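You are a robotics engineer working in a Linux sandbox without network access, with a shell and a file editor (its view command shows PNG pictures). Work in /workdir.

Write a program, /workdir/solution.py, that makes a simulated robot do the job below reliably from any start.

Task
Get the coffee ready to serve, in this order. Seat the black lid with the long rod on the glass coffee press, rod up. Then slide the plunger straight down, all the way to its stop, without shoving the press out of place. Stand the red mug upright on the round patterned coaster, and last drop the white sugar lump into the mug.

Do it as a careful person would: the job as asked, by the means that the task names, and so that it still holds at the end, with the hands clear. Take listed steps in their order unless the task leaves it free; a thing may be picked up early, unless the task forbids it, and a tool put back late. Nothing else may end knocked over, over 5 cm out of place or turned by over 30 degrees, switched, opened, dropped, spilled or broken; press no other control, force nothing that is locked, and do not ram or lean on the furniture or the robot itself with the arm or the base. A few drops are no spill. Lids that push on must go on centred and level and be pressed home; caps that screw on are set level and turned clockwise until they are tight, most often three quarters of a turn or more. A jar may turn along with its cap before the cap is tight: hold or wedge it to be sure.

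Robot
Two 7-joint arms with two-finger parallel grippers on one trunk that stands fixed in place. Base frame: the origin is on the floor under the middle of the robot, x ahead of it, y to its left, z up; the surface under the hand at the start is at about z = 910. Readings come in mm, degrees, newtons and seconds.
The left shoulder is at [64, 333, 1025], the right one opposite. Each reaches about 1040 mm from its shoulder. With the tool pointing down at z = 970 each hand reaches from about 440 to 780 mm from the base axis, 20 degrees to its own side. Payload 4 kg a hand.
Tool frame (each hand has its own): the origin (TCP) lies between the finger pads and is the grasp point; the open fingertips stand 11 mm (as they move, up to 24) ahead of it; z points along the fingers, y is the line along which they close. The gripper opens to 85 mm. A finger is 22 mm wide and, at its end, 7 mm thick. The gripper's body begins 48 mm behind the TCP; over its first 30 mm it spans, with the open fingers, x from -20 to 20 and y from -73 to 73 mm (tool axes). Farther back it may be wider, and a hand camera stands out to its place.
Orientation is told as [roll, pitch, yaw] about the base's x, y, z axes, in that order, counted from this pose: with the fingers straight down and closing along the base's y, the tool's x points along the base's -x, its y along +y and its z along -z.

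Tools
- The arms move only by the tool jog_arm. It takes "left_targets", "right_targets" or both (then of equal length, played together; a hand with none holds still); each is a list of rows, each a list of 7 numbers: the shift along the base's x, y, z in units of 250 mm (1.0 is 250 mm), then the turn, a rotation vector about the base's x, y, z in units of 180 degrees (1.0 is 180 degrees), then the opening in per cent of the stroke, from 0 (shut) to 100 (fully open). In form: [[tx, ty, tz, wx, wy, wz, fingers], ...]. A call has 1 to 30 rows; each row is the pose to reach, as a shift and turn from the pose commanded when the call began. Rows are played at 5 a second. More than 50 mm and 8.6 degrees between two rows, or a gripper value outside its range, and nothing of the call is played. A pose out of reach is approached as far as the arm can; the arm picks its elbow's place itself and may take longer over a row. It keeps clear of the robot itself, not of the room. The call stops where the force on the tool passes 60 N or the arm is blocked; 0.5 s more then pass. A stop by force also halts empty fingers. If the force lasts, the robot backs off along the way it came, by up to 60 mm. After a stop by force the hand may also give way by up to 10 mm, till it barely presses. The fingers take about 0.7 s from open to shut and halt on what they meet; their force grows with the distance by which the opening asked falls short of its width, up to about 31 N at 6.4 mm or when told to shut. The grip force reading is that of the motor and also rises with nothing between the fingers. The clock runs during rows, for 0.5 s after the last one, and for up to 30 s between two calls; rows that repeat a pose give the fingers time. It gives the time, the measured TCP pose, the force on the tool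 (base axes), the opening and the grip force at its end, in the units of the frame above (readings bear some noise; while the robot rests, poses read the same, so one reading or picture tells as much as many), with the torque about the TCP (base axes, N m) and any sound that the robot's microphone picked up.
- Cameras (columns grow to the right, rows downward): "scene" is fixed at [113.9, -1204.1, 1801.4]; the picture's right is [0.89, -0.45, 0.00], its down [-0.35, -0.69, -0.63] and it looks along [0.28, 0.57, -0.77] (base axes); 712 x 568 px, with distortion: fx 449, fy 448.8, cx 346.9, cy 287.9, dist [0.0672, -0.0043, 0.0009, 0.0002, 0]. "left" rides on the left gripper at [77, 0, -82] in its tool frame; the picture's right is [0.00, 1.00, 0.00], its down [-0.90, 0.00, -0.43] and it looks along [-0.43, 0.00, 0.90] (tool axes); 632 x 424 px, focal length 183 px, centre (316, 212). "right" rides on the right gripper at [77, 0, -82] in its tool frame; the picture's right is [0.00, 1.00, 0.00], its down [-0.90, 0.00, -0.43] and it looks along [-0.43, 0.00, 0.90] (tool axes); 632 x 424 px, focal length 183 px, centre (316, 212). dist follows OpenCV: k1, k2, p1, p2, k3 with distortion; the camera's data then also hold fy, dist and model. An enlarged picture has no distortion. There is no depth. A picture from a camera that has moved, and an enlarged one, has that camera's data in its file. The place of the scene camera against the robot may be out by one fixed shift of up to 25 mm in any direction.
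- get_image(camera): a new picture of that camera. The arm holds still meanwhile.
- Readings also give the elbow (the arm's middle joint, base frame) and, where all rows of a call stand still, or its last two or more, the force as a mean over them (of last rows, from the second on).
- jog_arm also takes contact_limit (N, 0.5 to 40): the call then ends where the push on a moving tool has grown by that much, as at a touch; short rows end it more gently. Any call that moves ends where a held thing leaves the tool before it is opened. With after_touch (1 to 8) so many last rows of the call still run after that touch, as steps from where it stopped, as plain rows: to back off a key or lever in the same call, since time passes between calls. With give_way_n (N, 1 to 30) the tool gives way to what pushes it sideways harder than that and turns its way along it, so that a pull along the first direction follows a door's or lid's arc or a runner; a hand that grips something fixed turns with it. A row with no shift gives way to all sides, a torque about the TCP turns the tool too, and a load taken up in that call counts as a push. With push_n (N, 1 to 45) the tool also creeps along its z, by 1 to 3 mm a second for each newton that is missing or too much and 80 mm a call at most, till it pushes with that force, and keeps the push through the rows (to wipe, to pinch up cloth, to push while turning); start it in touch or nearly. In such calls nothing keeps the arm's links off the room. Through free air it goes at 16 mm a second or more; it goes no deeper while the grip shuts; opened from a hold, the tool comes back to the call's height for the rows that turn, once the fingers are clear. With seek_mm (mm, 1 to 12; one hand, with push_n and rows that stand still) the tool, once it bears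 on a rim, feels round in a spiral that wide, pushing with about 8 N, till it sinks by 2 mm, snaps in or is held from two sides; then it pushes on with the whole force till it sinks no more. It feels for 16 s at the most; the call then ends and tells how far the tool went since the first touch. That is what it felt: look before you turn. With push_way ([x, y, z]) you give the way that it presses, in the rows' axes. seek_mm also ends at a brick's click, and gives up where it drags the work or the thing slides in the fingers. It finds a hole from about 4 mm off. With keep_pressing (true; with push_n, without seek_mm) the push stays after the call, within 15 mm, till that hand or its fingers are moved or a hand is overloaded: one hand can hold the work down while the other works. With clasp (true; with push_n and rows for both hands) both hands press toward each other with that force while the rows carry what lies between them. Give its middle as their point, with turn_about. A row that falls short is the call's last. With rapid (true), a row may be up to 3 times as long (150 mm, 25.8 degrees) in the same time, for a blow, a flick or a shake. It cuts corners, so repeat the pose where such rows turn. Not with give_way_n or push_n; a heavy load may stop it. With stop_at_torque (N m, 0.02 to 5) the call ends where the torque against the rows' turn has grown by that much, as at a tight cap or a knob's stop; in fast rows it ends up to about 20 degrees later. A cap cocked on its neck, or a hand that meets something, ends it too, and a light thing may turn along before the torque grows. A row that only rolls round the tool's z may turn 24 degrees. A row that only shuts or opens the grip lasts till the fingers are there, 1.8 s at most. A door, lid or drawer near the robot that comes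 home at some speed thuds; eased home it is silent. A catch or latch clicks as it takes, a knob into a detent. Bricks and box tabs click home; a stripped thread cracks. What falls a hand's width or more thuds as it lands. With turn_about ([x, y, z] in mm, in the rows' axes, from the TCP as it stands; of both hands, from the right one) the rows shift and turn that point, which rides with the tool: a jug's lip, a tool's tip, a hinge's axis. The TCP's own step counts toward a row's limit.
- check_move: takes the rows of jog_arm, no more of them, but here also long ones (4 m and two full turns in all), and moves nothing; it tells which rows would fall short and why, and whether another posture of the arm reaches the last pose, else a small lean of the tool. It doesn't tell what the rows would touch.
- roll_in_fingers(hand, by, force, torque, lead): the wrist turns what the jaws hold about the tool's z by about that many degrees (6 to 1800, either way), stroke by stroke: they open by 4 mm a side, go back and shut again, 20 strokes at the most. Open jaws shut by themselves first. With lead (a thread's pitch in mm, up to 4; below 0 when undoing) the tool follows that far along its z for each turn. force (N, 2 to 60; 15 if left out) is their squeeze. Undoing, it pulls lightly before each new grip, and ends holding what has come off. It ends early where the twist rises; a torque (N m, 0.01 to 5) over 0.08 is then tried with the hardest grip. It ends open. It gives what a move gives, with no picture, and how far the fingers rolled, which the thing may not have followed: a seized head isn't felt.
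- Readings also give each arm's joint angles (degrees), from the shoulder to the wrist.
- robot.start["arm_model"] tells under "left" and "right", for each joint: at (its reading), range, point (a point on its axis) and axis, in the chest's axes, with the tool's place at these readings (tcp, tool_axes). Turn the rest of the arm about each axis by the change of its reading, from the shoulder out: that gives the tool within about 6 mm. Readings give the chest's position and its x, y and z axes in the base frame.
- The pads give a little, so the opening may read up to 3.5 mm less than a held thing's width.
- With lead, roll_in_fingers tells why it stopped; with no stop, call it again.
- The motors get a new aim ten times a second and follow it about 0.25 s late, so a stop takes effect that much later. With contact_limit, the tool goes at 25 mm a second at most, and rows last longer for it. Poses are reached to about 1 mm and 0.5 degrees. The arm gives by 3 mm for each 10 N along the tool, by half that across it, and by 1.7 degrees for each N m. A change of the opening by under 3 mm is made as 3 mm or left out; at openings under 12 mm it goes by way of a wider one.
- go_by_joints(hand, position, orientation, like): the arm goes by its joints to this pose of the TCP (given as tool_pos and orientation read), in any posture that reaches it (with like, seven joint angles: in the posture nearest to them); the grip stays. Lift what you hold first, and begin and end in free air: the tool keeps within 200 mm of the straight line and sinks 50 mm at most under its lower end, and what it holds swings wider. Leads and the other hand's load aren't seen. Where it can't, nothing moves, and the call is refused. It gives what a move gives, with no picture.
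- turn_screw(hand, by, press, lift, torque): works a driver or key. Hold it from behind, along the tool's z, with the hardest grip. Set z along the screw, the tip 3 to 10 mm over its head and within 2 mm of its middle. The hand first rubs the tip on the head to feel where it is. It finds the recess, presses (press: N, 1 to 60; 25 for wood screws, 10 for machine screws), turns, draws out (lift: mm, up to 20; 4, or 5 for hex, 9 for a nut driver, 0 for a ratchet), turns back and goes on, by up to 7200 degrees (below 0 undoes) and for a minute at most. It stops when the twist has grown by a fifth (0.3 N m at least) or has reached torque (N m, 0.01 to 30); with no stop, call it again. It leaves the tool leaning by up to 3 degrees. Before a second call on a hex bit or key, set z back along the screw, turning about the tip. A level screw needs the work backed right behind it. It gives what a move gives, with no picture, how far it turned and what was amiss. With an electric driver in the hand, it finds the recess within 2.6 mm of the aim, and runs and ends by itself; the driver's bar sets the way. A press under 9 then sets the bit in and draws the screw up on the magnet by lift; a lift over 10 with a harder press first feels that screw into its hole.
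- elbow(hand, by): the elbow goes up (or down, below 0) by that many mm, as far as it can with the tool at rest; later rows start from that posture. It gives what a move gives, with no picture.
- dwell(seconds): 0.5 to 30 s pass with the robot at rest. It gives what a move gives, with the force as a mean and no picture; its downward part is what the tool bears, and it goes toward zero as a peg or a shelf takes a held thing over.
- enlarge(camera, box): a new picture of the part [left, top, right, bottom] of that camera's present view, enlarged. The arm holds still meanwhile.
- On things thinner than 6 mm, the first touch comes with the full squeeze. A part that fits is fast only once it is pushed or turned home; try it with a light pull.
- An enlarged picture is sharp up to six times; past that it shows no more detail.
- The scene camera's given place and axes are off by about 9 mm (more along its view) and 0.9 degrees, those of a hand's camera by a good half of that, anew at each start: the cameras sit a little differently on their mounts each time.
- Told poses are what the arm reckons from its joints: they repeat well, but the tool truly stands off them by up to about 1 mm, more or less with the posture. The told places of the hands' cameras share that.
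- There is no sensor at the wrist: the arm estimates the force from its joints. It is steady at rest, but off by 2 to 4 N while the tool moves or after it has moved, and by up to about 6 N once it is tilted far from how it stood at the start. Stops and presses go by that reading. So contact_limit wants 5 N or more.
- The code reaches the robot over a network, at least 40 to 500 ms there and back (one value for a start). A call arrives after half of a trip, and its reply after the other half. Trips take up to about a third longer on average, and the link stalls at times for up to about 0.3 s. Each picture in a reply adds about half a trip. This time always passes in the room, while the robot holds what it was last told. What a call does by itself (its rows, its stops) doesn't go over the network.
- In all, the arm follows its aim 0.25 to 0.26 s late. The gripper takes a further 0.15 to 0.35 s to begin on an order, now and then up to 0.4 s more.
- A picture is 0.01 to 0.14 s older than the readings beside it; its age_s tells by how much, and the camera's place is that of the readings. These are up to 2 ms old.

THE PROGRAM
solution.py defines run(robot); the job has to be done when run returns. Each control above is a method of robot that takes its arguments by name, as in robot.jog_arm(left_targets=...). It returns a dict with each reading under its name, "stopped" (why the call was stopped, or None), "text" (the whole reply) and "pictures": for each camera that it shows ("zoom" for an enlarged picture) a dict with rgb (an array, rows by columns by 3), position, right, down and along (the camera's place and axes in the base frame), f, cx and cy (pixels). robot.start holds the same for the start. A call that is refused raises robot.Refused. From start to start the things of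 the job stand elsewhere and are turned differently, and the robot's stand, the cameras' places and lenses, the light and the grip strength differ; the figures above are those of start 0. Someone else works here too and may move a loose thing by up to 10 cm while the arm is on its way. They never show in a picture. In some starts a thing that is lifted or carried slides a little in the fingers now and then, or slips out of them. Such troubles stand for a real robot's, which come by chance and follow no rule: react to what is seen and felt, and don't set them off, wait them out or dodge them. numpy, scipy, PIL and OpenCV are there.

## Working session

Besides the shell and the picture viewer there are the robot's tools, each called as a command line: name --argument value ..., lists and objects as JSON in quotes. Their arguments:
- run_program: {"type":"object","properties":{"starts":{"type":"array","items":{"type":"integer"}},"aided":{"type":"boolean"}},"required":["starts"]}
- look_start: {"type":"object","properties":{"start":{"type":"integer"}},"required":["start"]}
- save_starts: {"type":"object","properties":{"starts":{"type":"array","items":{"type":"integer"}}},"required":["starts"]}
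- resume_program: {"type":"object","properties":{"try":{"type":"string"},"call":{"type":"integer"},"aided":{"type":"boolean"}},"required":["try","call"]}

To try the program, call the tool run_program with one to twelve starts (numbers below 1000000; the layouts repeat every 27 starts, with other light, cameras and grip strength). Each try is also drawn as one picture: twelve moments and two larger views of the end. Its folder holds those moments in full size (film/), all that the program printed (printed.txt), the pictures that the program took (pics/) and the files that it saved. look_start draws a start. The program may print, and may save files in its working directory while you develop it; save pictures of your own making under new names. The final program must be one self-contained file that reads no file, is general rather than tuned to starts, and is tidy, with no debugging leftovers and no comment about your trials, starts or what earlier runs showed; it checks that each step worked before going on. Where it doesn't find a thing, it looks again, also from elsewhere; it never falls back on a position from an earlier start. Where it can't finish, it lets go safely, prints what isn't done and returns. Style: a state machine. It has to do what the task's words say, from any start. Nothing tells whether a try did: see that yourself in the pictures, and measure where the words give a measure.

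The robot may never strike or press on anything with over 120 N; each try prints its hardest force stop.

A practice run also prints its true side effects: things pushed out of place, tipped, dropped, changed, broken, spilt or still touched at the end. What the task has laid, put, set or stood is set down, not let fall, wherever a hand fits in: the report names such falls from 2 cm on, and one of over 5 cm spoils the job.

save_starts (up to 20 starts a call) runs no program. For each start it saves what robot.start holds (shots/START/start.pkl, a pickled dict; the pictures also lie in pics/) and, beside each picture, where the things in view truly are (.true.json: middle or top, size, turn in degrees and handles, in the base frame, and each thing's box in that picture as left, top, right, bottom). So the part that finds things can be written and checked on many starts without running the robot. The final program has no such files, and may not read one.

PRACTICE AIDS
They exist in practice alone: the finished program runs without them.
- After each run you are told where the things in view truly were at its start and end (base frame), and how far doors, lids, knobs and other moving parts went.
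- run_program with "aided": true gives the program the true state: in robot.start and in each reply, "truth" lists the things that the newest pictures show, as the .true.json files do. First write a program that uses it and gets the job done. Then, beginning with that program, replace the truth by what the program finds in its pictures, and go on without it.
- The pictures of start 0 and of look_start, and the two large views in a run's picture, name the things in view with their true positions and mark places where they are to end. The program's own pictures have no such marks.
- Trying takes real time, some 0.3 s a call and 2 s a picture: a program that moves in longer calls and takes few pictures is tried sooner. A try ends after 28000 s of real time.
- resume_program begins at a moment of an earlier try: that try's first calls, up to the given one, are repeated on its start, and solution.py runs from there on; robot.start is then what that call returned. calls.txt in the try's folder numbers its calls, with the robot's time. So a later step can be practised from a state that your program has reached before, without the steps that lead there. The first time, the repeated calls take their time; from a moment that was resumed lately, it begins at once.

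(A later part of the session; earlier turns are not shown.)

run_program --starts '[215,216,217,218,219,220,221,222,223,224,225,226]'

```text
start 215: the program ran to its end; ended at 292 s after 137 calls; force stops 0; side effects: none; picture: runs/046_start215/film.png
truly, at the start (base frame, mm): cafetiere lid middle [570.0, 433.0, 930.0], turned -1.0 degrees; cafetiere middle [371.0, 477.0, 992.0], turned 150.0 degrees; cafetiere plunger middle [570.0, 433.0, 1002.0], slid to 0.5 (shut 0.0, open 130.0); mug middle [738.0, 502.0, 955.0], turned -67.0 degrees; coaster middle [930.0, 399.0, 913.0], turned 107.0 degrees; sugar lump middle [718.0, 293.0, 916.0], turned 176.0 degrees; pepper mill head middle [342.0, 588.0, 1144.0], turned to 0.0 degrees (shut 0.0, open 360.0); pepper mill middle [342.0, 588.0, 1012.0], turned 0.0 degrees; radio volume knob middle [301.0, 686.0, 1206.0], turned to 0.0 degrees (shut 0.0, open 140.0); radio tuning knob middle [363.0, 686.0, 1206.0], turned to 0.0 degrees (shut 0.0, open 180.0); spice jar middle [293.0, 550.0, 952.0], turned 0.0 degrees; spice jar middle [462.0, 580.0, 975.0], turned 0.0 degrees; radio middle [332.0, 730.0, 1235.0], turned 0.0 degrees; oil bottle middle [527.0, 550.0, 1005.0], turned 0.0 degrees; recipe tin lid middle [357.0, 735.0, 1098.0], turned 0.0 degrees; vinegar bottle middle [602.0, 550.0, 1042.0], turned 0.0 degrees
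truly, at the end (base frame, mm): cafetiere lid middle [391.0, 466.0, 1083.0], turned 29.0 degrees; cafetiere middle [371.0, 477.0, 992.0], turned 150.0 degrees; cafetiere plunger middle [391.0, 466.0, 1026.0], slid to 130.0 (shut 0.0, open 130.0); mug middle [916.0, 385.0, 961.0], turned -133.0 degrees; coaster middle [930.0, 399.0, 913.0], turned 107.0 degrees; sugar lump middle [944.0, 395.0, 930.0], turned -131.0 degrees; vinegar bottle middle [602.0, 550.0, 1042.0], turned 0.0 degrees; cooking spoon middle [867.0, 626.0, 1053.0], turned -178.0 degrees; oil bottle middle [527.0, 550.0, 1005.0], turned 0.0 degrees; cooking spoon middle [864.0, 651.0, 1049.0], turned 177.0 degrees; sauce bottle middle [587.0, 650.0, 1020.0], turned 0.0 degrees; spice jar middle [462.0, 580.0, 975.0], turned 0.0 degrees; utensil crock middle [892.0, 650.0, 995.0], turned 0.0 degrees; cooking spoon middle [919.0, 665.0, 1051.0], turned 0.0 degrees; pan drawer middle [812.0, 444.0, 777.0], slid to 0.0 (shut 0.0, open 400.0); ale flagon middle [669.0, 728.0, 1049.0], turned -12.0 degrees
truly, parts that move: cafetiere plunger slides from 0 (shut) to 130 (open) mm: 0.5 at the start, 0.4 to 130 on the way, 130 at the end; pepper mill head turns from 0 (shut) to 360 (open) degrees: 0 at the start, 0 to 0 on the way, 0 at the end; radio volume knob turns from 0 (shut) to 140 (open) degrees: 0 at the start, 0 to 0 on the way, 0 at the end; radio tuning knob turns from 0 (shut) to 180 (open) degrees: 0 at the start, 0 to 0 on the way, 0 at the end; pan drawer slides from 0 (shut) to 400 (open) mm: 0 at the start, 0 to 0 on the way, 0 at the end; narrow drawer slides from 0 (shut) to 400 (open) mm: 0 at the start, 0 to 0 on the way, 0 at the end
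The coffee is ready.

start 216: the program ran to its end; ended at 253 s after 153 calls; force stops 0; side effects: none; picture: runs/046_start216/film.png
truly, at the start (base frame, mm): cafetiere lid middle [360.0, -643.0, 930.0], turned -15.0 degrees; cafetiere middle [527.0, -271.0, 992.0], turned 60.0 degrees; cafetiere plunger middle [360.0, -643.0, 1002.0], slid to 0.5 (shut 0.0, open 130.0); mug middle [466.0, -874.0, 955.0], turned 55.0 degrees; coaster middle [325.0, -995.0, 913.0], turned -62.0 degrees; sugar lump middle [306.0, -744.0, 916.0], turned 172.0 degrees; pepper mill head middle [638.0, -242.0, 1144.0], turned to 0.0 degrees (shut 0.0, open 360.0); vinegar bottle middle [600.0, -502.0, 1042.0], turned -90.0 degrees; oil bottle middle [600.0, -427.0, 1005.0], turned -90.0 degrees; spice jar middle [600.0, -193.0, 952.0], turned -90.0 degrees; spice jar middle [630.0, -362.0, 975.0], turned -90.0 degrees; pepper mill middle [638.0, -242.0, 1012.0], turned -90.0 degrees; radio volume knob middle [736.0, -201.0, 1206.0], turned to 0.0 degrees (shut 0.0, open 140.0); radio tuning knob middle [736.0, -263.0, 1206.0], turned to 0.0 degrees (shut 0.0, open 180.0); sauce bottle middle [700.0, -487.0, 1020.0], turned -90.0 degrees; radio middle [780.0, -232.0, 1235.0], turned -90.0 degrees
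truly, at the end (base frame, mm): cafetiere lid middle [515.0, -293.0, 1083.0], turned 60.0 degrees; cafetiere middle [527.0, -271.0, 992.0], turned 60.0 degrees; cafetiere plunger middle [515.0, -293.0, 1026.0], slid to 130.0 (shut 0.0, open 130.0); mug middle [329.0, -978.0, 961.0], turned 77.0 degrees; coaster middle [325.0, -995.0, 913.0], turned -62.0 degrees; sugar lump middle [330.0, -1008.0, 928.0], turned -172.0 degrees; cooking spoon middle [676.0, -767.0, 1053.0], turned 92.0 degrees
truly, parts that move: cafetiere plunger slides from 0 (shut) to 130 (open) mm: 0.5 at the start, 0.5 to 130 on the way, 130 at the end; pepper mill head turns from 0 (shut) to 360 (open) degrees: 0 at the start, 0 to 0 on the way, 0 at the end; radio volume knob turns from 0 (shut) to 140 (open) degrees: 0 at the start, 0 to 0 on the way, 0 at the end; radio tuning knob turns from 0 (shut) to 180 (open) degrees: 0 at the start, 0 to 0 on the way, 0 at the end; pan drawer slides from 0 (shut) to 400 (open) mm: 0 at the start, 0 to 0 on the way, 0 at the end; narrow drawer slides from 0 (shut) to 400 (open) mm: 0 at the start, 0 to 0 on the way, 0 at the end; baking drawer slides from 0 (shut) to 400 (open) mm: 0 at the start, 0 to 0 on the way, 0 at the end
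The coffee is ready.

start 217: the program ran to its end; ended at 272 s after 142 calls; force stops 0; side effects: none; picture: runs/046_start217/film.png
truly, at the start (base frame, mm): cafetiere lid middle [457.0, 365.0, 930.0], turned 50.0 degrees; cafetiere middle [321.0, 527.0, 992.0], turned 150.0 degrees; cafetiere plunger middle [457.0, 365.0, 1002.0], slid to 0.5 (shut 0.0, open 130.0); mug middle [887.0, 452.0, 955.0], turned 146.0 degrees; coaster middle [873.0, 319.0, 913.0], turned 91.0 degrees; sugar lump middle [669.0, 424.0, 916.0], turned 114.0 degrees; pepper mill head middle [292.0, 638.0, 1144.0], turned to 0.0 degrees (shut 0.0, open 360.0); pepper mill middle [292.0, 638.0, 1012.0], turned 0.0 degrees; radio tuning knob middle [313.0, 736.0, 1206.0], turned to 0.0 degrees (shut 0.0, open 180.0); radio volume knob middle [251.0, 736.0, 1206.0], turned to 0.0 degrees (shut 0.0, open 140.0); spice jar middle [412.0, 630.0, 975.0], turned 0.0 degrees; spice jar middle [243.0, 600.0, 952.0], turned 0.0 degrees; oil bottle middle [477.0, 600.0, 1005.0], turned 0.0 degrees; vinegar bottle middle [552.0, 600.0, 1042.0], turned 0.0 degrees; radio middle [282.0, 780.0, 1235.0], turned 0.0 degrees; recipe tin lid middle [307.0, 785.0, 1098.0], turned 0.0 degrees
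truly, at the end (base frame, mm): cafetiere lid middle [342.0, 516.0, 1083.0], turned 151.0 degrees; cafetiere middle [321.0, 527.0, 992.0], turned 150.0 degrees; cafetiere plunger middle [342.0, 516.0, 1026.0], slid to 130.0 (shut 0.0, open 130.0); mug middle [858.0, 328.0, 961.0], turned 150.0 degrees; coaster middle [873.0, 319.0, 913.0], turned 91.0 degrees; sugar lump middle [879.0, 340.0, 928.0], turned -108.0 degrees; vinegar bottle middle [552.0, 600.0, 1042.0], turned 0.0 degrees; oil bottle middle [477.0, 600.0, 1005.0], turned 0.0 degrees; cooking spoon middle [817.0, 677.0, 1053.0], turned -178.0 degrees; cooking spoon middle [814.0, 702.0, 1049.0], turned 177.0 degrees; sauce bottle middle [537.0, 700.0, 1020.0], turned 0.0 degrees; spice jar middle [412.0, 630.0, 975.0], turned 0.0 degrees
truly, parts that move: cafetiere plunger slides from 0 (shut) to 130 (open) mm: 0.5 at the start, 0.4 to 130 on the way, 130 at the end; pepper mill head turns from 0 (shut) to 360 (open) degrees: 0 at the start, 0 to 0 on the way, 0 at the end; radio tuning knob turns from 0 (shut) to 180 (open) degrees: 0 at the start, 0 to 0 on the way, 0 at the end; radio volume knob turns from 0 (shut) to 140 (open) degrees: 0 at the start, 0 to 0 on the way, 0 at the end; pan drawer slides from 0 (shut) to 400 (open) mm: 0 at the start, 0 to 0 on the way, 0 at the end; narrow drawer slides from 0 (shut) to 400 (open) mm: 0 at the start, 0 to 0 on the way, 0 at the end
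The coffee is ready.

start 218: the program ran to its end; ended at 216 s after 133 calls; force stops 0; side effects: none; picture: runs/046_start218/film.png
truly, at the start (base frame, mm): cafetiere lid middle [373.0, -305.0, 930.0], turned 170.0 degrees; cafetiere middle [527.0, -271.0, 992.0], turned 60.0 degrees; cafetiere plunger middle [373.0, -305.0, 1002.0], slid to 0.5 (shut 0.0, open 130.0); mug middle [558.0, -694.0, 955.0], turned 168.0 degrees; coaster middle [519.0, -911.0, 913.0], turned 59.0 degrees; sugar lump middle [404.0, -719.0, 916.0], turned 62.0 degrees; pepper mill head middle [638.0, -242.0, 1144.0], turned to 0.0 degrees (shut 0.0, open 360.0); vinegar bottle middle [600.0, -502.0, 1042.0], turned -90.0 degrees; oil bottle middle [600.0, -427.0, 1005.0], turned -90.0 degrees; spice jar middle [600.0, -193.0, 952.0], turned -90.0 degrees; pepper mill middle [638.0, -242.0, 1012.0], turned -90.0 degrees; radio volume knob middle [736.0, -201.0, 1206.0], turned to 0.0 degrees (shut 0.0, open 140.0); spice jar middle [630.0, -362.0, 975.0], turned -90.0 degrees; radio tuning knob middle [736.0, -263.0, 1206.0], turned to 0.0 degrees (shut 0.0, open 180.0)
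truly, at the end (base frame, mm): cafetiere lid middle [514.0, -292.0, 1083.0], turned -170.0 degrees; cafetiere middle [527.0, -271.0, 992.0], turned 60.0 degrees; cafetiere plunger middle [514.0, -292.0, 1026.0], slid to 130.0 (shut 0.0, open 130.0); mug middle [503.0, -903.0, 961.0], turned 151.0 degrees; coaster middle [519.0, -911.0, 913.0], turned 59.0 degrees; sugar lump middle [527.0, -918.0, 928.0], turned 37.0 degrees; cooking spoon middle [676.0, -767.0, 1053.0], turned 92.0 degrees; cooking spoon middle [701.0, -764.0, 1049.0], turned 87.0 degrees; vinegar bottle middle [600.0, -502.0, 1042.0], turned -90.0 degrees; cooking spoon middle [715.0, -819.0, 1051.0], turned -90.0 degrees; utensil crock middle [700.0, -792.0, 995.0], turned -90.0 degrees; pan drawer middle [494.0, -712.0, 777.0], slid to 0.0 (shut 0.0, open 400.0); oil bottle middle [600.0, -427.0, 1005.0], turned -90.0 degrees; sauce bottle middle [700.0, -487.0, 1020.0], turned -90.0 degrees
truly, parts that move: cafetiere plunger slides from 0 (shut) to 130 (open) mm: 0.5 at the start, 0.5 to 130 on the way, 130 at the end; pepper mill head turns from 0 (shut) to 360 (open) degrees: 0 at the start, 0 to 0 on the way, 0 at the end; radio volume knob turns from 0 (shut) to 140 (open) degrees: 0 at the start, 0 to 0 on the way, 0 at the end; radio tuning knob turns from 0 (shut) to 180 (open) degrees: 0 at the start, 0 to 0 on the way, 0 at the end; pan drawer slides from 0 (shut) to 400 (open) mm: 0 at the start, 0 to 0 on the way, 0 at the end; narrow drawer slides from 0 (shut) to 400 (open) mm: 0 at the start, 0 to 0 on the way, 0 at the end
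The coffee is ready.

start 219: the program ran to its end; ended at 386 s after 217 calls; force stops 0; side effects: none; picture: runs/046_start219/film.png
truly, at the start (base frame, mm): cafetiere lid middle [617.0, 368.0, 930.0], turned 168.0 degrees; cafetiere middle [371.0, 477.0, 992.0], turned 150.0 degrees; cafetiere plunger middle [617.0, 368.0, 1002.0], slid to 0.5 (shut 0.0, open 130.0); mug middle [763.0, 274.0, 955.0], turned -94.0 degrees; coaster middle [957.0, 343.0, 913.0], turned 130.0 degrees; sugar lump middle [685.0, 451.0, 916.0], turned 179.0 degrees; pepper mill head middle [342.0, 588.0, 1144.0], turned to 0.0 degrees (shut 0.0, open 360.0); pepper mill middle [342.0, 588.0, 1012.0], turned 0.0 degrees; radio tuning knob middle [363.0, 686.0, 1206.0], turned to 0.0 degrees (shut 0.0, open 180.0); radio volume knob middle [301.0, 686.0, 1206.0], turned to 0.0 degrees (shut 0.0, open 140.0); spice jar middle [293.0, 550.0, 952.0], turned 0.0 degrees; spice jar middle [462.0, 580.0, 975.0], turned 0.0 degrees; oil bottle middle [527.0, 550.0, 1005.0], turned 0.0 degrees; radio middle [332.0, 730.0, 1235.0], turned 0.0 degrees; vinegar bottle middle [602.0, 550.0, 1042.0], turned 0.0 degrees; recipe tin lid middle [357.0, 735.0, 1098.0], turned 0.0 degrees
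truly, at the end (base frame, mm): cafetiere lid middle [392.0, 466.0, 1083.0], turned -99.0 degrees; cafetiere middle [371.0, 477.0, 992.0], turned 150.0 degrees; cafetiere plunger middle [392.0, 466.0, 1026.0], slid to 130.0 (shut 0.0, open 130.0); mug middle [937.0, 334.0, 961.0], turned -153.0 degrees; coaster middle [956.0, 343.0, 913.0], turned 130.0 degrees; sugar lump middle [975.0, 340.0, 930.0], turned -151.0 degrees; vinegar bottle middle [602.0, 550.0, 1042.0], turned 0.0 degrees; cooking spoon middle [867.0, 627.0, 1053.0], turned -178.0 degrees; cooking spoon middle [864.0, 652.0, 1049.0], turned 177.0 degrees; oil bottle middle [527.0, 550.0, 1005.0], turned 0.0 degrees; sauce bottle middle [587.0, 650.0, 1020.0], turned 0.0 degrees; cooking spoon middle [919.0, 666.0, 1051.0], turned 0.0 degrees; utensil crock middle [892.0, 650.0, 995.0], turned 0.0 degrees; spice jar middle [462.0, 580.0, 975.0], turned 0.0 degrees; pan drawer middle [812.0, 444.0, 777.0], slid to 0.0 (shut 0.0, open 400.0); ale flagon middle [669.0, 729.0, 1049.0], turned -12.0 degrees
truly, parts that move: cafetiere plunger slides from 0 (shut) to 130 (open) mm: 0.5 at the start, 0.5 to 130 on the way, 130 at the end; pepper mill head turns from 0 (shut) to 360 (open) degrees: 0 at the start, 0 to 0 on the way, 0 at the end; radio tuning knob turns from 0 (shut) to 180 (open) degrees: 0 at the start, 0 to 0 on the way, 0 at the end; radio volume knob turns from 0 (shut) to 140 (open) degrees: 0 at the start, 0 to 0 on the way, 0 at the end; pan drawer slides from 0 (shut) to 400 (open) mm: 0 at the start, 0 to 0 on the way, 0 at the end; narrow drawer slides from 0 (shut) to 400 (open) mm: 0 at the start, 0 to 0 on the way, 0 at the end
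Could not seat the lid on the press: the lid has shifted in the fingers
Could not pick up the mug: a move was stopped: stopped in row 6 (left hand): the held thing left the tool; the commanded pose is now the measured one
Could not stand the mug on the coaster: a move was stopped: stopped in row 8 (left hand): the held thing left the tool; the commanded pose is now the measured one
The coffee is ready.

start 220: the program ran to its end; ended at 265 s after 155 calls; force stops 0; side effects: none; picture: runs/046_start220/film.png
truly, at the start (base frame, mm): cafetiere lid middle [478.0, 376.0, 930.0], turned 90.0 degrees; cafetiere middle [321.0, 477.0, 992.0], turned 150.0 degrees; cafetiere plunger middle [478.0, 376.0, 1002.0], slid to 0.5 (shut 0.0, open 130.0); mug middle [730.0, 408.0, 955.0], turned 65.0 degrees; coaster middle [1014.0, 434.0, 913.0], turned 60.0 degrees; sugar lump middle [554.0, 484.0, 916.0], turned 147.0 degrees; pepper mill head middle [292.0, 588.0, 1144.0], turned to 0.0 degrees (shut 0.0, open 360.0); pepper mill middle [292.0, 588.0, 1012.0], turned 0.0 degrees; radio tuning knob middle [313.0, 686.0, 1206.0], turned to 0.0 degrees (shut 0.0, open 180.0); radio volume knob middle [251.0, 686.0, 1206.0], turned to 0.0 degrees (shut 0.0, open 140.0); spice jar middle [243.0, 550.0, 952.0], turned 0.0 degrees; spice jar middle [412.0, 580.0, 975.0], turned 0.0 degrees; oil bottle middle [477.0, 550.0, 1005.0], turned 0.0 degrees; radio middle [282.0, 730.0, 1235.0], turned 0.0 degrees; vinegar bottle middle [552.0, 550.0, 1042.0], turned 0.0 degrees; recipe tin lid middle [307.0, 735.0, 1098.0], turned 0.0 degrees
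truly, at the end (base frame, mm): cafetiere lid middle [343.0, 465.0, 1083.0], turned -174.0 degrees; cafetiere middle [321.0, 477.0, 992.0], turned 150.0 degrees; cafetiere plunger middle [343.0, 465.0, 1026.0], slid to 130.0 (shut 0.0, open 130.0); mug middle [1025.0, 452.0, 961.0], turned 54.0 degrees; coaster middle [1014.0, 434.0, 913.0], turned 60.0 degrees; sugar lump middle [1031.0, 444.0, 930.0], turned 45.0 degrees; cooking spoon middle [817.0, 626.0, 1053.0], turned -178.0 degrees; cooking spoon middle [815.0, 651.0, 1049.0], turned 177.0 degrees; cooking spoon middle [869.0, 665.0, 1051.0], turned 0.0 degrees; utensil crock middle [842.0, 650.0, 995.0], turned 0.0 degrees; vinegar bottle middle [552.0, 550.0, 1042.0], turned 0.0 degrees; sauce bottle middle [537.0, 650.0, 1020.0], turned 0.0 degrees; oil bottle middle [477.0, 550.0, 1005.0], turned 0.0 degrees; ale flagon middle [619.0, 728.0, 1049.0], turned -12.0 degrees; pan drawer middle [762.0, 444.0, 777.0], slid to 0.0 (shut 0.0, open 400.0)
truly, parts that move: cafetiere plunger slides from 0 (shut) to 130 (open) mm: 0.5 at the start, 0.4 to 130 on the way, 130 at the end; pepper mill head turns from 0 (shut) to 360 (open) degrees: 0 at the start, 0 to 0 on the way, 0 at the end; radio tuning knob turns from 0 (shut) to 180 (open) degrees: 0 at the start, 0 to 0 on the way, 0 at the end; radio volume knob turns from 0 (shut) to 140 (open) degrees: 0 at the start, 0 to 0 on the way, 0 at the end; pan drawer slides from 0 (shut) to 400 (open) mm: 0 at the start, 0 to 0 on the way, 0 at the end; narrow drawer slides from 0 (shut) to 400 (open) mm: 0 at the start, 0 to 0 on the way, 0 at the end; baking drawer slides from 0 (shut) to 400 (open) mm: 0 at the start, 0 to 0 on the way, 0 at the end; beef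 stock drawer slides from 0 (shut) to 98 (open) mm: 0 at the start, 0 to 0 on the way, 0 at the end
The coffee is ready.

start 221: the program ran to its end; ended at 216 s after 134 calls; force stops 0; side effects: none; picture: runs/046_start221/film.png
truly, at the start (base frame, mm): cafetiere lid middle [486.0, -498.0, 930.0], turned 13.0 degrees; cafetiere middle [527.0, -271.0, 992.0], turned 60.0 degrees; cafetiere plunger middle [486.0, -498.0, 1002.0], slid to 0.5 (shut 0.0, open 130.0); mug middle [469.0, -793.0, 955.0], turned -20.0 degrees; coaster middle [494.0, -950.0, 913.0], turned 96.0 degrees; sugar lump middle [314.0, -706.0, 916.0], turned -61.0 degrees; vinegar bottle middle [600.0, -502.0, 1042.0], turned -90.0 degrees; pepper mill head middle [638.0, -242.0, 1144.0], turned to 0.0 degrees (shut 0.0, open 360.0); oil bottle middle [600.0, -427.0, 1005.0], turned -90.0 degrees; spice jar middle [600.0, -193.0, 952.0], turned -90.0 degrees; spice jar middle [630.0, -362.0, 975.0], turned -90.0 degrees; pepper mill middle [638.0, -242.0, 1012.0], turned -90.0 degrees; radio volume knob middle [736.0, -201.0, 1206.0], turned to 0.0 degrees (shut 0.0, open 140.0); radio tuning knob middle [736.0, -263.0, 1206.0], turned to 0.0 degrees (shut 0.0, open 180.0); sauce bottle middle [700.0, -487.0, 1020.0], turned -90.0 degrees
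truly, at the end (base frame, mm): cafetiere lid middle [514.0, -293.0, 1083.0], turned 63.0 degrees; cafetiere middle [527.0, -271.0, 992.0], turned 60.0 degrees; cafetiere plunger middle [514.0, -293.0, 1026.0], slid to 130.0 (shut 0.0, open 130.0); mug middle [511.0, -959.0, 961.0], turned -25.0 degrees; coaster middle [494.0, -950.0, 913.0], turned 96.0 degrees; sugar lump middle [497.0, -965.0, 930.0], turned 160.0 degrees; cooking spoon middle [676.0, -767.0, 1053.0], turned 92.0 degrees; cooking spoon middle [701.0, -764.0, 1049.0], turned 87.0 degrees; cooking spoon middle [715.0, -819.0, 1051.0], turned -90.0 degrees; vinegar bottle middle [600.0, -502.0, 1042.0], turned -90.0 degrees; utensil crock middle [700.0, -792.0, 995.0], turned -90.0 degrees; pan drawer middle [494.0, -712.0, 777.0], slid to 0.0 (shut 0.0, open 400.0)
truly, parts that move: cafetiere plunger slides from 0 (shut) to 130 (open) mm: 0.5 at the start, 0.5 to 130 on the way, 130 at the end; pepper mill head turns from 0 (shut) to 360 (open) degrees: 0 at the start, 0 to 0 on the way, 0 at the end; radio volume knob turns from 0 (shut) to 140 (open) degrees: 0 at the start, 0 to 0 on the way, 0 at the end; radio tuning knob turns from 0 (shut) to 180 (open) degrees: 0 at the start, 0 to 0 on the way, 0 at the end; pan drawer slides from 0 (shut) to 400 (open) mm: 0 at the start, 0 to 0 on the way, 0 at the end; narrow drawer slides from 0 (shut) to 400 (open) mm: 0 at the start, 0 to 0 on the way, 0 at the end
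The coffee is ready.

start 222: the program ran to its end; ended at 215 s after 104 calls; force stops 0; side effects: cafetiere lid is still touched; cafetiere plunger is still touched; cafetiere lid was dropped, not set down; picture: runs/046_start222/film.png
truly, at the start (base frame, mm): cafetiere lid middle [471.0, 367.0, 930.0], turned 57.0 degrees; cafetiere middle [321.0, 527.0, 992.0], turned 150.0 degrees; cafetiere plunger middle [471.0, 367.0, 1002.0], slid to 0.5 (shut 0.0, open 130.0); mug middle [689.0, 383.0, 955.0], turned 145.0 degrees; coaster middle [885.0, 464.0, 913.0], turned 101.0 degrees; sugar lump middle [651.0, 526.0, 916.0], turned -132.0 degrees; pepper mill head middle [292.0, 638.0, 1144.0], turned to 0.0 degrees (shut 0.0, open 360.0); pepper mill middle [292.0, 638.0, 1012.0], turned 0.0 degrees; spice jar middle [243.0, 600.0, 952.0], turned 0.0 degrees; radio volume knob middle [251.0, 736.0, 1206.0], turned to 0.0 degrees (shut 0.0, open 140.0); radio tuning knob middle [313.0, 736.0, 1206.0], turned to 0.0 degrees (shut 0.0, open 180.0); spice jar middle [412.0, 630.0, 975.0], turned 0.0 degrees; oil bottle middle [477.0, 600.0, 1005.0], turned 0.0 degrees; radio middle [282.0, 780.0, 1235.0], turned 0.0 degrees; vinegar bottle middle [552.0, 600.0, 1042.0], turned 0.0 degrees; recipe tin lid middle [307.0, 785.0, 1098.0], turned 0.0 degrees
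truly, at the end (base frame, mm): cafetiere lid middle [158.0, 403.0, 761.0], turned 171.0 degrees; cafetiere middle [321.0, 527.0, 992.0], turned 150.0 degrees; cafetiere plunger middle [171.0, 403.0, 692.0], slid to 3.4 (shut 0.0, open 130.0); mug middle [689.0, 383.0, 955.0], turned 145.0 degrees; coaster middle [885.0, 464.0, 913.0], turned 101.0 degrees; sugar lump middle [651.0, 526.0, 916.0], turned -132.0 degrees; cooking spoon middle [817.0, 676.0, 1053.0], turned -178.0 degrees; cooking spoon middle [815.0, 701.0, 1049.0], turned 177.0 degrees; cooking spoon middle [869.0, 715.0, 1051.0], turned 0.0 degrees; vinegar bottle middle [552.0, 600.0, 1042.0], turned 0.0 degrees; utensil crock middle [842.0, 700.0, 995.0], turned 0.0 degrees; oil bottle middle [477.0, 600.0, 1005.0], turned 0.0 degrees; sauce bottle middle [537.0, 700.0, 1020.0], turned 0.0 degrees
truly, parts that move: cafetiere plunger slides from 0 (shut) to 130 (open) mm: 0.5 at the start, 0.4 to 3.6 on the way, 3.4 at the end; pepper mill head turns from 0 (shut) to 360 (open) degrees: 0 at the start, 0 to 0 on the way, 0 at the end; radio volume knob turns from 0 (shut) to 140 (open) degrees: 0 at the start, 0 to 0 on the way, 0 at the end; radio tuning knob turns from 0 (shut) to 180 (open) degrees: 0 at the start, 0 to 0 on the way, 0 at the end; pan drawer slides from 0 (shut) to 400 (open) mm: 0 at the start, 0 to 0 on the way, 0 at the end; narrow drawer slides from 0 (shut) to 400 (open) mm: 0 at the start, 0 to 0 on the way, 0 at the end
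Could not seat the lid on the press: the lid has shifted in the fingers
Could not pick up the lid: the lid is not to be seen
Not done: pick up the lid; seat the lid on the press; slide the plunger down; pick up the mug; stand the mug on the coaster; see the mug standing on the coaster; pick up the sugar; drop the sugar into the mug; see the sugar in the mug

start 223: the program ran to its end; ended at 243 s after 142 calls; force stops 0; side effects: none; picture: runs/046_start223/film.png
truly, at the start (base frame, mm): cafetiere lid middle [571.0, 371.0, 930.0], turned -73.0 degrees; cafetiere middle [321.0, 477.0, 992.0], turned 150.0 degrees; cafetiere plunger middle [571.0, 371.0, 1002.0], slid to 0.5 (shut 0.0, open 130.0); mug middle [748.0, 484.0, 955.0], turned -91.0 degrees; coaster middle [960.0, 401.0, 913.0], turned -26.0 degrees; sugar lump middle [838.0, 267.0, 916.0], turned -97.0 degrees; pepper mill head middle [292.0, 588.0, 1144.0], turned to 0.0 degrees (shut 0.0, open 360.0); radio volume knob middle [251.0, 686.0, 1206.0], turned to 0.0 degrees (shut 0.0, open 140.0); radio tuning knob middle [313.0, 686.0, 1206.0], turned to 0.0 degrees (shut 0.0, open 180.0); pepper mill middle [292.0, 588.0, 1012.0], turned 0.0 degrees; spice jar middle [243.0, 550.0, 952.0], turned 0.0 degrees; radio middle [282.0, 730.0, 1235.0], turned 0.0 degrees; spice jar middle [412.0, 580.0, 975.0], turned 0.0 degrees; oil bottle middle [477.0, 550.0, 1005.0], turned 0.0 degrees; recipe tin lid middle [307.0, 735.0, 1098.0], turned 0.0 degrees; vinegar bottle middle [552.0, 550.0, 1042.0], turned 0.0 degrees
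truly, at the end (base frame, mm): cafetiere lid middle [342.0, 466.0, 1083.0], turned 24.0 degrees; cafetiere middle [321.0, 477.0, 992.0], turned 150.0 degrees; cafetiere plunger middle [342.0, 466.0, 1026.0], slid to 130.0 (shut 0.0, open 130.0); mug middle [944.0, 393.0, 961.0], turned -149.0 degrees; coaster middle [960.0, 401.0, 913.0], turned -26.0 degrees; sugar lump middle [969.0, 390.0, 930.0], turned 45.0 degrees; cooking spoon middle [817.0, 626.0, 1053.0], turned -178.0 degrees; cooking spoon middle [814.0, 651.0, 1049.0], turned 177.0 degrees; vinegar bottle middle [552.0, 550.0, 1042.0], turned 0.0 degrees; cooking spoon middle [869.0, 665.0, 1051.0], turned 0.0 degrees; utensil crock middle [842.0, 650.0, 995.0], turned 0.0 degrees; oil bottle middle [477.0, 550.0, 1005.0], turned 0.0 degrees; sauce bottle middle [537.0, 650.0, 1020.0], turned 0.0 degrees; ale flagon middle [619.0, 728.0, 1049.0], turned -12.0 degrees; pan drawer middle [762.0, 444.0, 777.0], slid to 0.0 (shut 0.0, open 400.0); spice jar middle [412.0, 580.0, 975.0], turned 0.0 degrees
truly, parts that move: cafetiere plunger slides from 0 (shut) to 130 (open) mm: 0.5 at the start, 0.5 to 130 on the way, 130 at the end; pepper mill head turns from 0 (shut) to 360 (open) degrees: 0 at the start, 0 to 0 on the way, 0 at the end; radio volume knob turns from 0 (shut) to 140 (open) degrees: 0 at the start, 0 to 0 on the way, 0 at the end; radio tuning knob turns from 0 (shut) to 180 (open) degrees: 0 at the start, 0 to 0 on the way, 0 at the end; pan drawer slides from 0 (shut) to 400 (open) mm: 0 at the start, 0 to 0 on the way, 0 at the end; narrow drawer slides from 0 (shut) to 400 (open) mm: 0 at the start, 0 to 0 on the way, 0 at the end; baking drawer slides from 0 (shut) to 400 (open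) mm: 0 at the start, 0 to 0 on the way, 0 at the end
The coffee is ready.

start 224: the program ran to its end; ended at 530 s after 282 calls; force stops 0; side effects: none; picture: runs/046_start224/film.png
truly, at the start (base frame, mm): cafetiere lid middle [417.0, -527.0, 930.0], turned 127.0 degrees; cafetiere middle [527.0, -271.0, 992.0], turned 60.0 degrees; cafetiere plunger middle [417.0, -527.0, 1002.0], slid to 0.5 (shut 0.0, open 130.0); mug middle [552.0, -853.0, 955.0], turned -57.0 degrees; coaster middle [399.0, -906.0, 913.0], turned 59.0 degrees; sugar lump middle [405.0, -645.0, 916.0], turned 120.0 degrees; vinegar bottle middle [600.0, -502.0, 1042.0], turned -90.0 degrees; pepper mill head middle [638.0, -242.0, 1144.0], turned to 0.0 degrees (shut 0.0, open 360.0); oil bottle middle [600.0, -427.0, 1005.0], turned -90.0 degrees; spice jar middle [600.0, -193.0, 952.0], turned -90.0 degrees; pepper mill middle [638.0, -242.0, 1012.0], turned -90.0 degrees; spice jar middle [630.0, -362.0, 975.0], turned -90.0 degrees; radio volume knob middle [736.0, -201.0, 1206.0], turned to 0.0 degrees (shut 0.0, open 140.0); radio tuning knob middle [736.0, -263.0, 1206.0], turned to 0.0 degrees (shut 0.0, open 180.0); sauce bottle middle [700.0, -487.0, 1020.0], turned -90.0 degrees
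truly, at the end (base frame, mm): cafetiere lid middle [516.0, -293.0, 1083.0], turned 179.0 degrees; cafetiere middle [527.0, -271.0, 992.0], turned 60.0 degrees; cafetiere plunger middle [516.0, -293.0, 1026.0], slid to 130.0 (shut 0.0, open 130.0); mug middle [401.0, -925.0, 961.0], turned -80.0 degrees; coaster middle [399.0, -906.0, 913.0], turned 59.0 degrees; sugar lump middle [399.0, -909.0, 928.0], turned 120.0 degrees; cooking spoon middle [676.0, -767.0, 1053.0], turned 92.0 degrees; vinegar bottle middle [600.0, -502.0, 1042.0], turned -90.0 degrees; cooking spoon middle [701.0, -764.0, 1049.0], turned 87.0 degrees
truly, parts that move: cafetiere plunger slides from 0 (shut) to 130 (open) mm: 0.5 at the start, 0.5 to 130 on the way, 130 at the end; pepper mill head turns from 0 (shut) to 360 (open) degrees: 0 at the start, 0 to 0 on the way, 0 at the end; radio volume knob turns from 0 (shut) to 140 (open) degrees: 0 at the start, 0 to 0 on the way, 0 at the end; radio tuning knob turns from 0 (shut) to 180 (open) degrees: 0 at the start, 0 to 0 on the way, 0 at the end; pan drawer slides from 0 (shut) to 400 (open) mm: 0 at the start, 0 to 0 on the way, 0 at the end; narrow drawer slides from 0 (shut) to 400 (open) mm: 0 at the start, 0 to 0 on the way, 0 at the end; baking drawer slides from 0 (shut) to 400 (open) mm: 0 at the start, 0 to 0 on the way, 0 at the end
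Could not seat the lid on the press: a move was stopped: stopped in row 14 (right hand): the held thing left the tool; the commanded pose is now the measured one
Could not seat the lid on the press: the lid has shifted in the fingers
Could not seat the lid on the press: the lid has shifted in the fingers
Could not seat the lid on the press: the lid has shifted in the fingers
The coffee is ready.

start 225: the program ran to its end; ended at 247 s after 145 calls; force stops 0; side effects: none; picture: runs/046_start225/film.png
truly, at the start (base frame, mm): cafetiere lid middle [550.0, 378.0, 930.0], turned -28.0 degrees; cafetiere middle [321.0, 477.0, 992.0], turned 150.0 degrees; cafetiere plunger middle [550.0, 378.0, 1002.0], slid to 0.5 (shut 0.0, open 130.0); mug middle [811.0, 365.0, 955.0], turned 134.0 degrees; coaster middle [960.0, 328.0, 913.0], turned -27.0 degrees; sugar lump middle [500.0, 475.0, 916.0], turned 81.0 degrees; pepper mill head middle [292.0, 588.0, 1144.0], turned to 0.0 degrees (shut 0.0, open 360.0); radio volume knob middle [251.0, 686.0, 1206.0], turned to 0.0 degrees (shut 0.0, open 140.0); radio tuning knob middle [313.0, 686.0, 1206.0], turned to 0.0 degrees (shut 0.0, open 180.0); pepper mill middle [292.0, 588.0, 1012.0], turned 0.0 degrees; spice jar middle [243.0, 550.0, 952.0], turned 0.0 degrees; radio middle [282.0, 730.0, 1235.0], turned 0.0 degrees; spice jar middle [412.0, 580.0, 975.0], turned 0.0 degrees; oil bottle middle [477.0, 550.0, 1005.0], turned 0.0 degrees; recipe tin lid middle [307.0, 735.0, 1098.0], turned 0.0 degrees; vinegar bottle middle [552.0, 550.0, 1042.0], turned 0.0 degrees
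truly, at the end (base frame, mm): cafetiere lid middle [341.0, 466.0, 1083.0], turned 67.0 degrees; cafetiere middle [321.0, 477.0, 992.0], turned 150.0 degrees; cafetiere plunger middle [341.0, 466.0, 1026.0], slid to 130.0 (shut 0.0, open 130.0); mug middle [944.0, 338.0, 961.0], turned 145.0 degrees; coaster middle [960.0, 328.0, 913.0], turned -27.0 degrees; sugar lump middle [971.0, 328.0, 930.0], turned 144.0 degrees; cooking spoon middle [817.0, 626.0, 1053.0], turned -178.0 degrees; vinegar bottle middle [552.0, 550.0, 1042.0], turned 0.0 degrees; cooking spoon middle [815.0, 651.0, 1049.0], turned 177.0 degrees; cooking spoon middle [869.0, 665.0, 1051.0], turned 0.0 degrees; oil bottle middle [477.0, 550.0, 1005.0], turned 0.0 degrees; utensil crock middle [842.0, 650.0, 995.0], turned 0.0 degrees; sauce bottle middle [537.0, 650.0, 1020.0], turned 0.0 degrees; pan drawer middle [762.0, 444.0, 777.0], slid to 0.0 (shut 0.0, open 400.0); ale flagon middle [619.0, 728.0, 1049.0], turned -12.0 degrees
truly, parts that move: cafetiere plunger slides from 0 (shut) to 130 (open) mm: 0.5 at the start, 0.4 to 130 on the way, 130 at the end; pepper mill head turns from 0 (shut) to 360 (open) degrees: 0 at the start, 0 to 0 on the way, 0 at the end; radio volume knob turns from 0 (shut) to 140 (open) degrees: 0 at the start, 0 to 0 on the way, 0 at the end; radio tuning knob turns from 0 (shut) to 180 (open) degrees: 0 at the start, 0 to 0 on the way, 0 at the end; pan drawer slides from 0 (shut) to 400 (open) mm: 0 at the start, 0 to 0 on the way, 0 at the end; narrow drawer slides from 0 (shut) to 400 (open) mm: 0 at the start, 0 to 0 on the way, 0 at the end; baking drawer slides from 0 (shut) to 400 (open) mm: 0 at the start, 0 to 0 on the way, 0 at the end
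The coffee is ready.

start 226: the program ran to its end; ended at 401 s after 253 calls; force stops 0; side effects: none; picture: runs/046_start226/film.png
truly, at the start (base frame, mm): cafetiere lid middle [332.0, -368.0, 930.0], turned 100.0 degrees; cafetiere middle [527.0, -271.0, 992.0], turned 60.0 degrees; cafetiere plunger middle [332.0, -368.0, 1002.0], slid to 0.5 (shut 0.0, open 130.0); mug middle [347.0, -562.0, 955.0], turned -3.0 degrees; coaster middle [523.0, -932.0, 913.0], turned 44.0 degrees; sugar lump middle [357.0, -711.0, 916.0], turned -82.0 degrees; pepper mill head middle [638.0, -242.0, 1144.0], turned to 0.0 degrees (shut 0.0, open 360.0); vinegar bottle middle [600.0, -502.0, 1042.0], turned -90.0 degrees; oil bottle middle [600.0, -427.0, 1005.0], turned -90.0 degrees; spice jar middle [600.0, -193.0, 952.0], turned -90.0 degrees; pepper mill middle [638.0, -242.0, 1012.0], turned -90.0 degrees; radio volume knob middle [736.0, -201.0, 1206.0], turned to 0.0 degrees (shut 0.0, open 140.0); spice jar middle [630.0, -362.0, 975.0], turned -90.0 degrees; radio tuning knob middle [736.0, -263.0, 1206.0], turned to 0.0 degrees (shut 0.0, open 180.0)
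truly, at the end (base frame, mm): cafetiere lid middle [516.0, -292.0, 1083.0], turned 115.0 degrees; cafetiere middle [527.0, -271.0, 992.0], turned 60.0 degrees; cafetiere plunger middle [516.0, -292.0, 1026.0], slid to 130.0 (shut 0.0, open 130.0); mug middle [542.0, -935.0, 961.0], turned -6.0 degrees; coaster middle [523.0, -932.0, 913.0], turned 44.0 degrees; sugar lump middle [538.0, -949.0, 928.0], turned -76.0 degrees; cooking spoon middle [676.0, -767.0, 1053.0], turned 92.0 degrees; cooking spoon middle [701.0, -765.0, 1049.0], turned 87.0 degrees; cooking spoon middle [715.0, -819.0, 1051.0], turned -90.0 degrees; vinegar bottle middle [600.0, -502.0, 1042.0], turned -90.0 degrees; utensil crock middle [700.0, -792.0, 995.0], turned -90.0 degrees; pan drawer middle [494.0, -712.0, 777.0], slid to 0.0 (shut 0.0, open 400.0); oil bottle middle [600.0, -427.0, 1005.0], turned -90.0 degrees; sauce bottle middle [700.0, -487.0, 1020.0], turned -90.0 degrees
truly, parts that move: cafetiere plunger slides from 0 (shut) to 130 (open) mm: 0.5 at the start, 0.5 to 130 on the way, 130 at the end; pepper mill head turns from 0 (shut) to 360 (open) degrees: 0 at the start, 0 to 0 on the way, 0 at the end; radio volume knob turns from 0 (shut) to 140 (open) degrees: 0 at the start, 0 to 0 on the way, 0 at the end; radio tuning knob turns from 0 (shut) to 180 (open) degrees: 0 at the start, 0 to 0 on the way, 0 at the end; pan drawer slides from 0 (shut) to 400 (open) mm: 0 at the start, 0 to 0 on the way, 0 at the end; narrow drawer slides from 0 (shut) to 400 (open) mm: 0 at the start, 0 to 0 on the way, 0 at the end; beef stock drawer slides from 0 (shut) to 98 (open) mm: 0 at the start, 0 to 0 on the way, 0 at the end; nutmeg drawer slides from 0 (shut) to 98 (open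) mm: 0 at the start, 0 to 0 on the way, 0 at the end
Could not pick up the lid: there is no safe way to carry the lid
Could not pick up the lid: the lid is not between the fingers
Could not pick up the mug: a move was stopped: stopped in row 7 (right hand): the held thing left the tool; the commanded pose is now the measured one
The coffee is ready.
```

View /workdir/runs/046_start222/film.png

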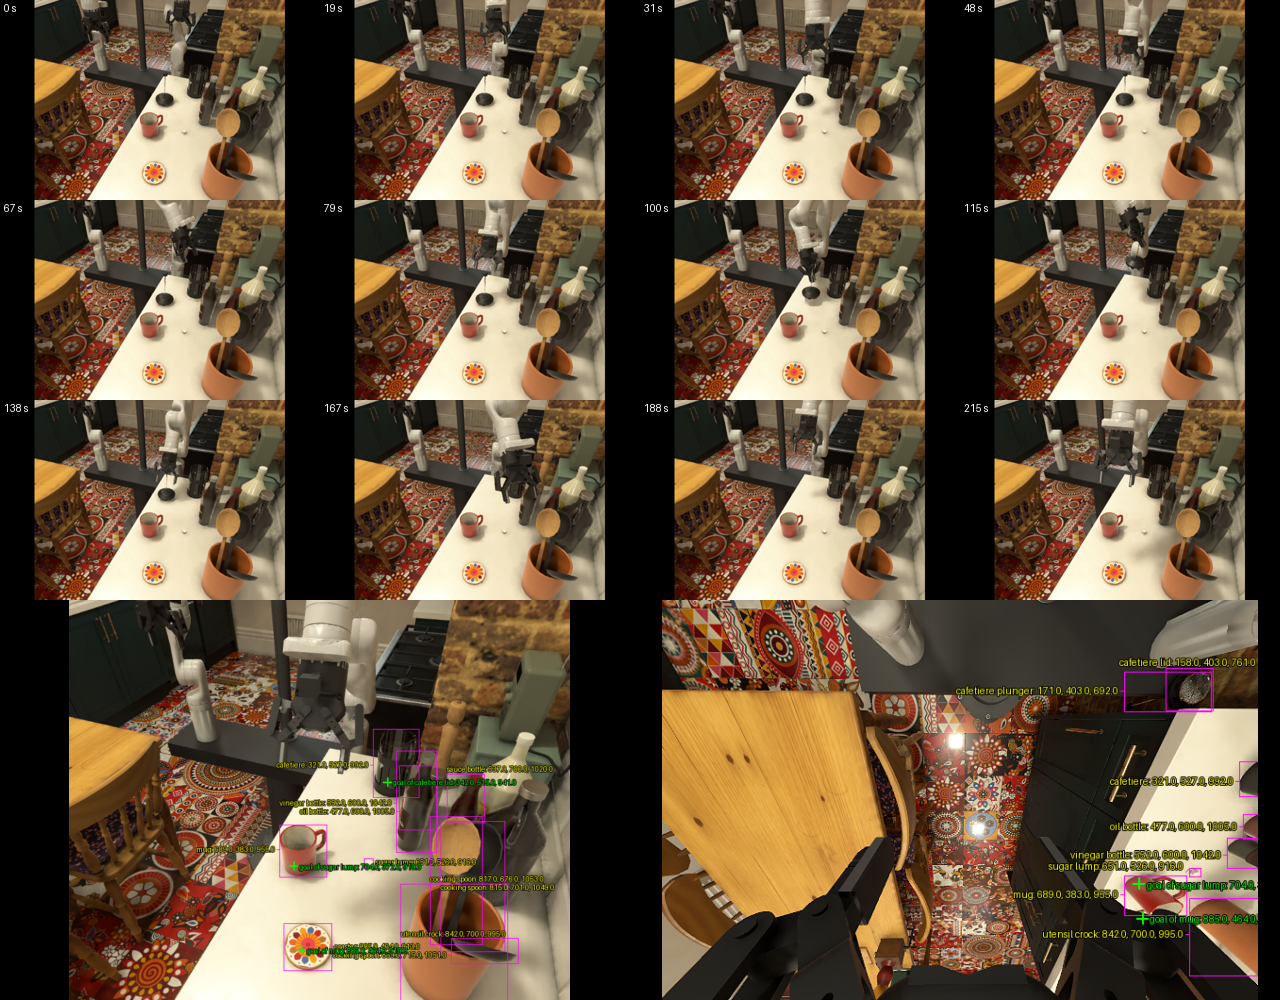

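```bash
cd /workdir; sed -n 36,80p runs/046_start222/calls.txt | tr '\n' ';'; ls runs/046_start222 runs/046_start222/pics runs/046_start222/film | tr '\n' ' '
```

```text
36 73.3 s go_by_joints;37 76.0 s jog_arm;38 77.4 s go_by_joints;39 77.8 s get_image;40 78.6 s enlarge;41 80.5 s jog_arm;42 83.2 s jog_arm;43 86.7 s jog_arm;44 87.1 s get_image;45 87.7 s enlarge;46 91.1 s jog_arm;47 93.6 s jog_arm;48 96.7 s jog_arm;49 99.5 s go_by_joints;50 102.4 s jog_arm;51 104.0 s go_by_joints;52 108.0 s jog_arm;53 111.1 s jog_arm;54 111.5 s get_image;55 112.1 s enlarge;56 115.4 s jog_arm;57 119.1 s jog_arm;58 121.9 s jog_arm;59 124.8 s jog_arm;60 127.2 s go_by_joints;61 130.2 s jog_arm;62 131.7 s jog_arm;63 133.3 s jog_arm;64 136.2 s jog_arm;65 138.4 s jog_arm;66 141.6 s jog_arm;67 143.8 s jog_arm;68 144.2 s get_image;69 145.0 s enlarge;70 147.8 s jog_arm;71 149.8 s jog_arm;72 150.2 s get_image;73 152.9 s jog_arm;74 154.8 s jog_arm;75 156.7 s jog_arm;76 157.1 s get_image;77 159.9 s jog_arm;78 162.0 s jog_arm;79 162.3 s get_image;80 167.2 s jog_arm;runs/046_start222: calls.txt film film.png pics printed.txt solution.py  runs/046_start222/film: 00_0s.png 01_19s.png 02_31s.png 03_48s.png 04_67s.png 05_79s.png 06_100s.png 07_115s.png 08_138s.png 09_167s.png 10_188s.png 11_215s.png  runs/046_start222/pics: 000_left.json 000_left.png 000_right.json 000_right.png 000_scene.json 000_scene.png 001_scene.json 001_scene.png 005_left.json 005_left.png 007_left.json 007_left.png 014_left.json 014_left.png 018_left.json 018_left.png 022_left.json 022_left.png 027_left.json 027_left.png 028_zoom.json 028_zoom.png 035_left.json 035_left.png 036_zoom.json 036_zoom.png 040_left.json 040_left.png 041_zoom.json 041_zoom.png 050_left.json 050_left.png 051_zoom.json 051_zoom.png 057_left.json 057_left.png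 058_zoom.json 058_zoom.png 070_left.json 070_left.png 071_zoom.json 071_zoom.png 088_left.json 088_left.png 089_zoom.json 089_zoom.png 093_left.json 093_left.png 098_left.json 098_left.png 101_left.json 101_left.png 105_left.json 105_left.png 106_zoom.json 106_zoom.png 111_left.json 111_left.png 114_left.json 114_left.png 118_left.json 118_left.png 120_left.json 120_left.png 125_left.json 125_left.png 128_left.json 128_left.png 
```

```bash
cd /workdir && python3 - <<'EOF'
from PIL import Image
d='runs/046_start222/'
fs=['pics/057_left.png','pics/070_left.png','pics/071_zoom.png','film/08_138s.png','pics/088_left.png','pics/089_zoom.png','pics/093_left.png','pics/098_left.png','pics/101_left.png']
W=Image.new('RGB',(1500,1005))
for i,f in enumerate(fs):
    im=Image.open(d+f).convert('RGB')
    if 'film' in f:
        w,h=im.size; im=im.crop((int(w*.3),int(h*.15),int(w*.8),int(h*.6)))
    W.paste(im.resize((500,335)),(i%3*500,i//3*335))
W.save('view/f222.png')
EOF
```

```text
(no output)
```

View /workdir/view/f222.png

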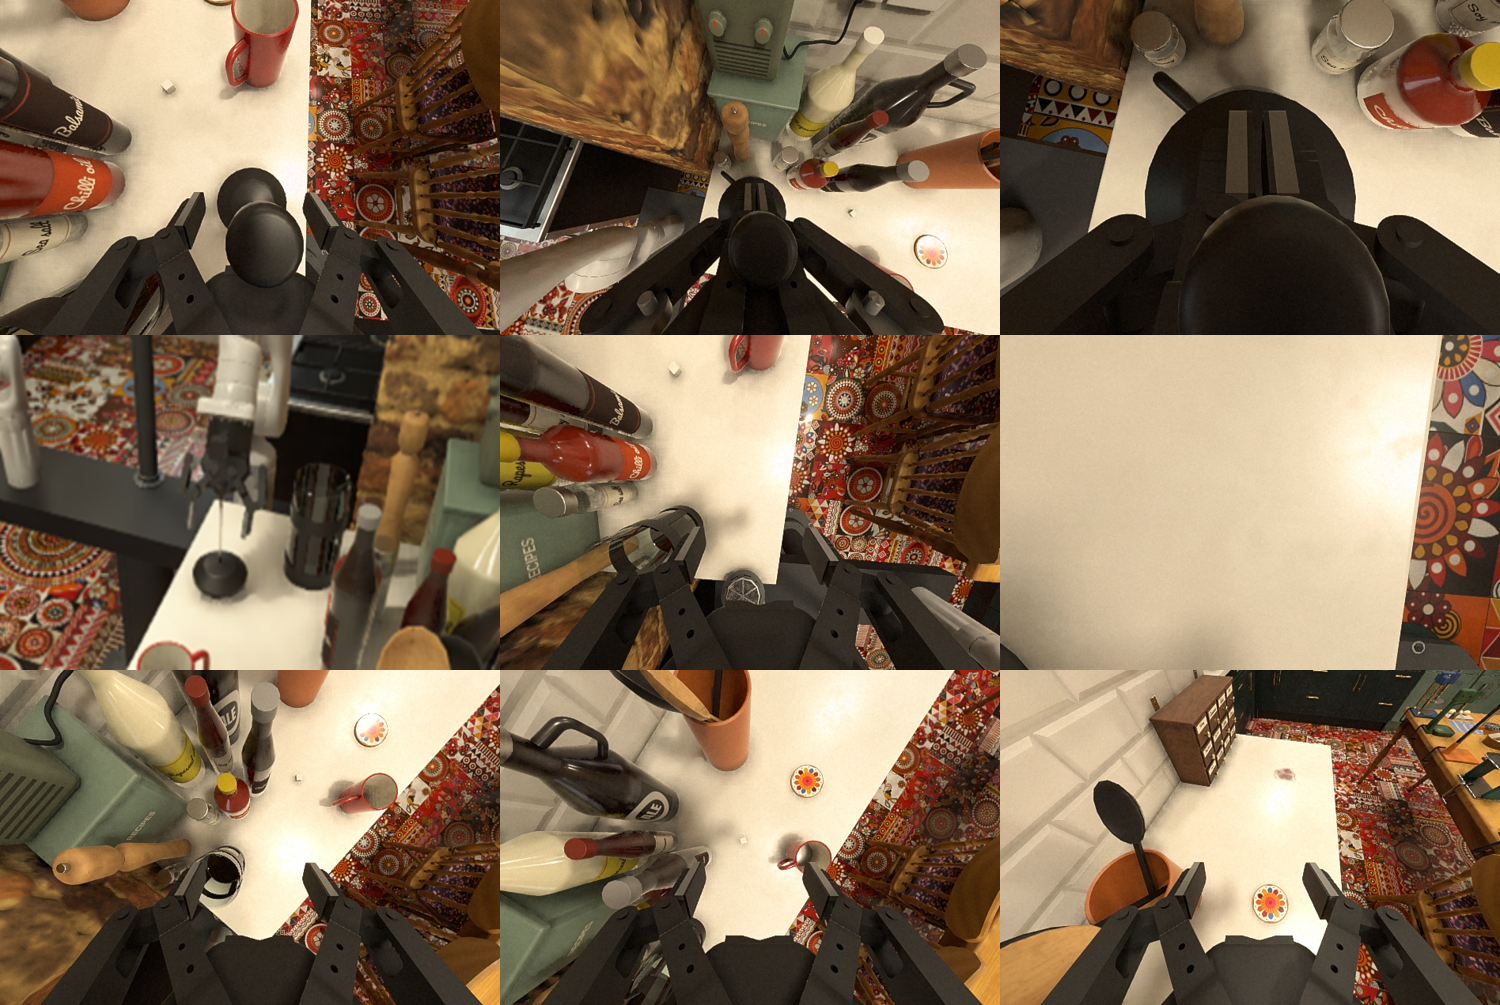

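```bash
cd /workdir && cat > dev/probe_hook.py <<'EOF'
import numpy as np
from scipy.spatial.transform import Rotation
def run(robot):
    def show(tag):
        r = robot.get_image(camera="left")
        print(tag, r["left_tool_pos"], r["left_wrist_force"], [(t["name"][10:], t["centre"], t["tilt"]) for t in r["truth"] if t["name"] in ("cafetiere lid", "cafetiere plunger")])
    s = robot.start
    print(s["left_tool_pos"], s["left_orientation"], s["left_grip_width"], s["stopped"])
    show("start")
    def go(d, n):
        robot.jog_arm(left_targets=[[*(np.array(d) * k / n / 250).tolist(), 0, 0, 0, 100] for k in range(1, n + 1)])
    for k in range(4):
        go([0, 0, 25], 3); show("up")
EOF
cp dev/probe_hook.py solution.py
```

```text
(no output)
```

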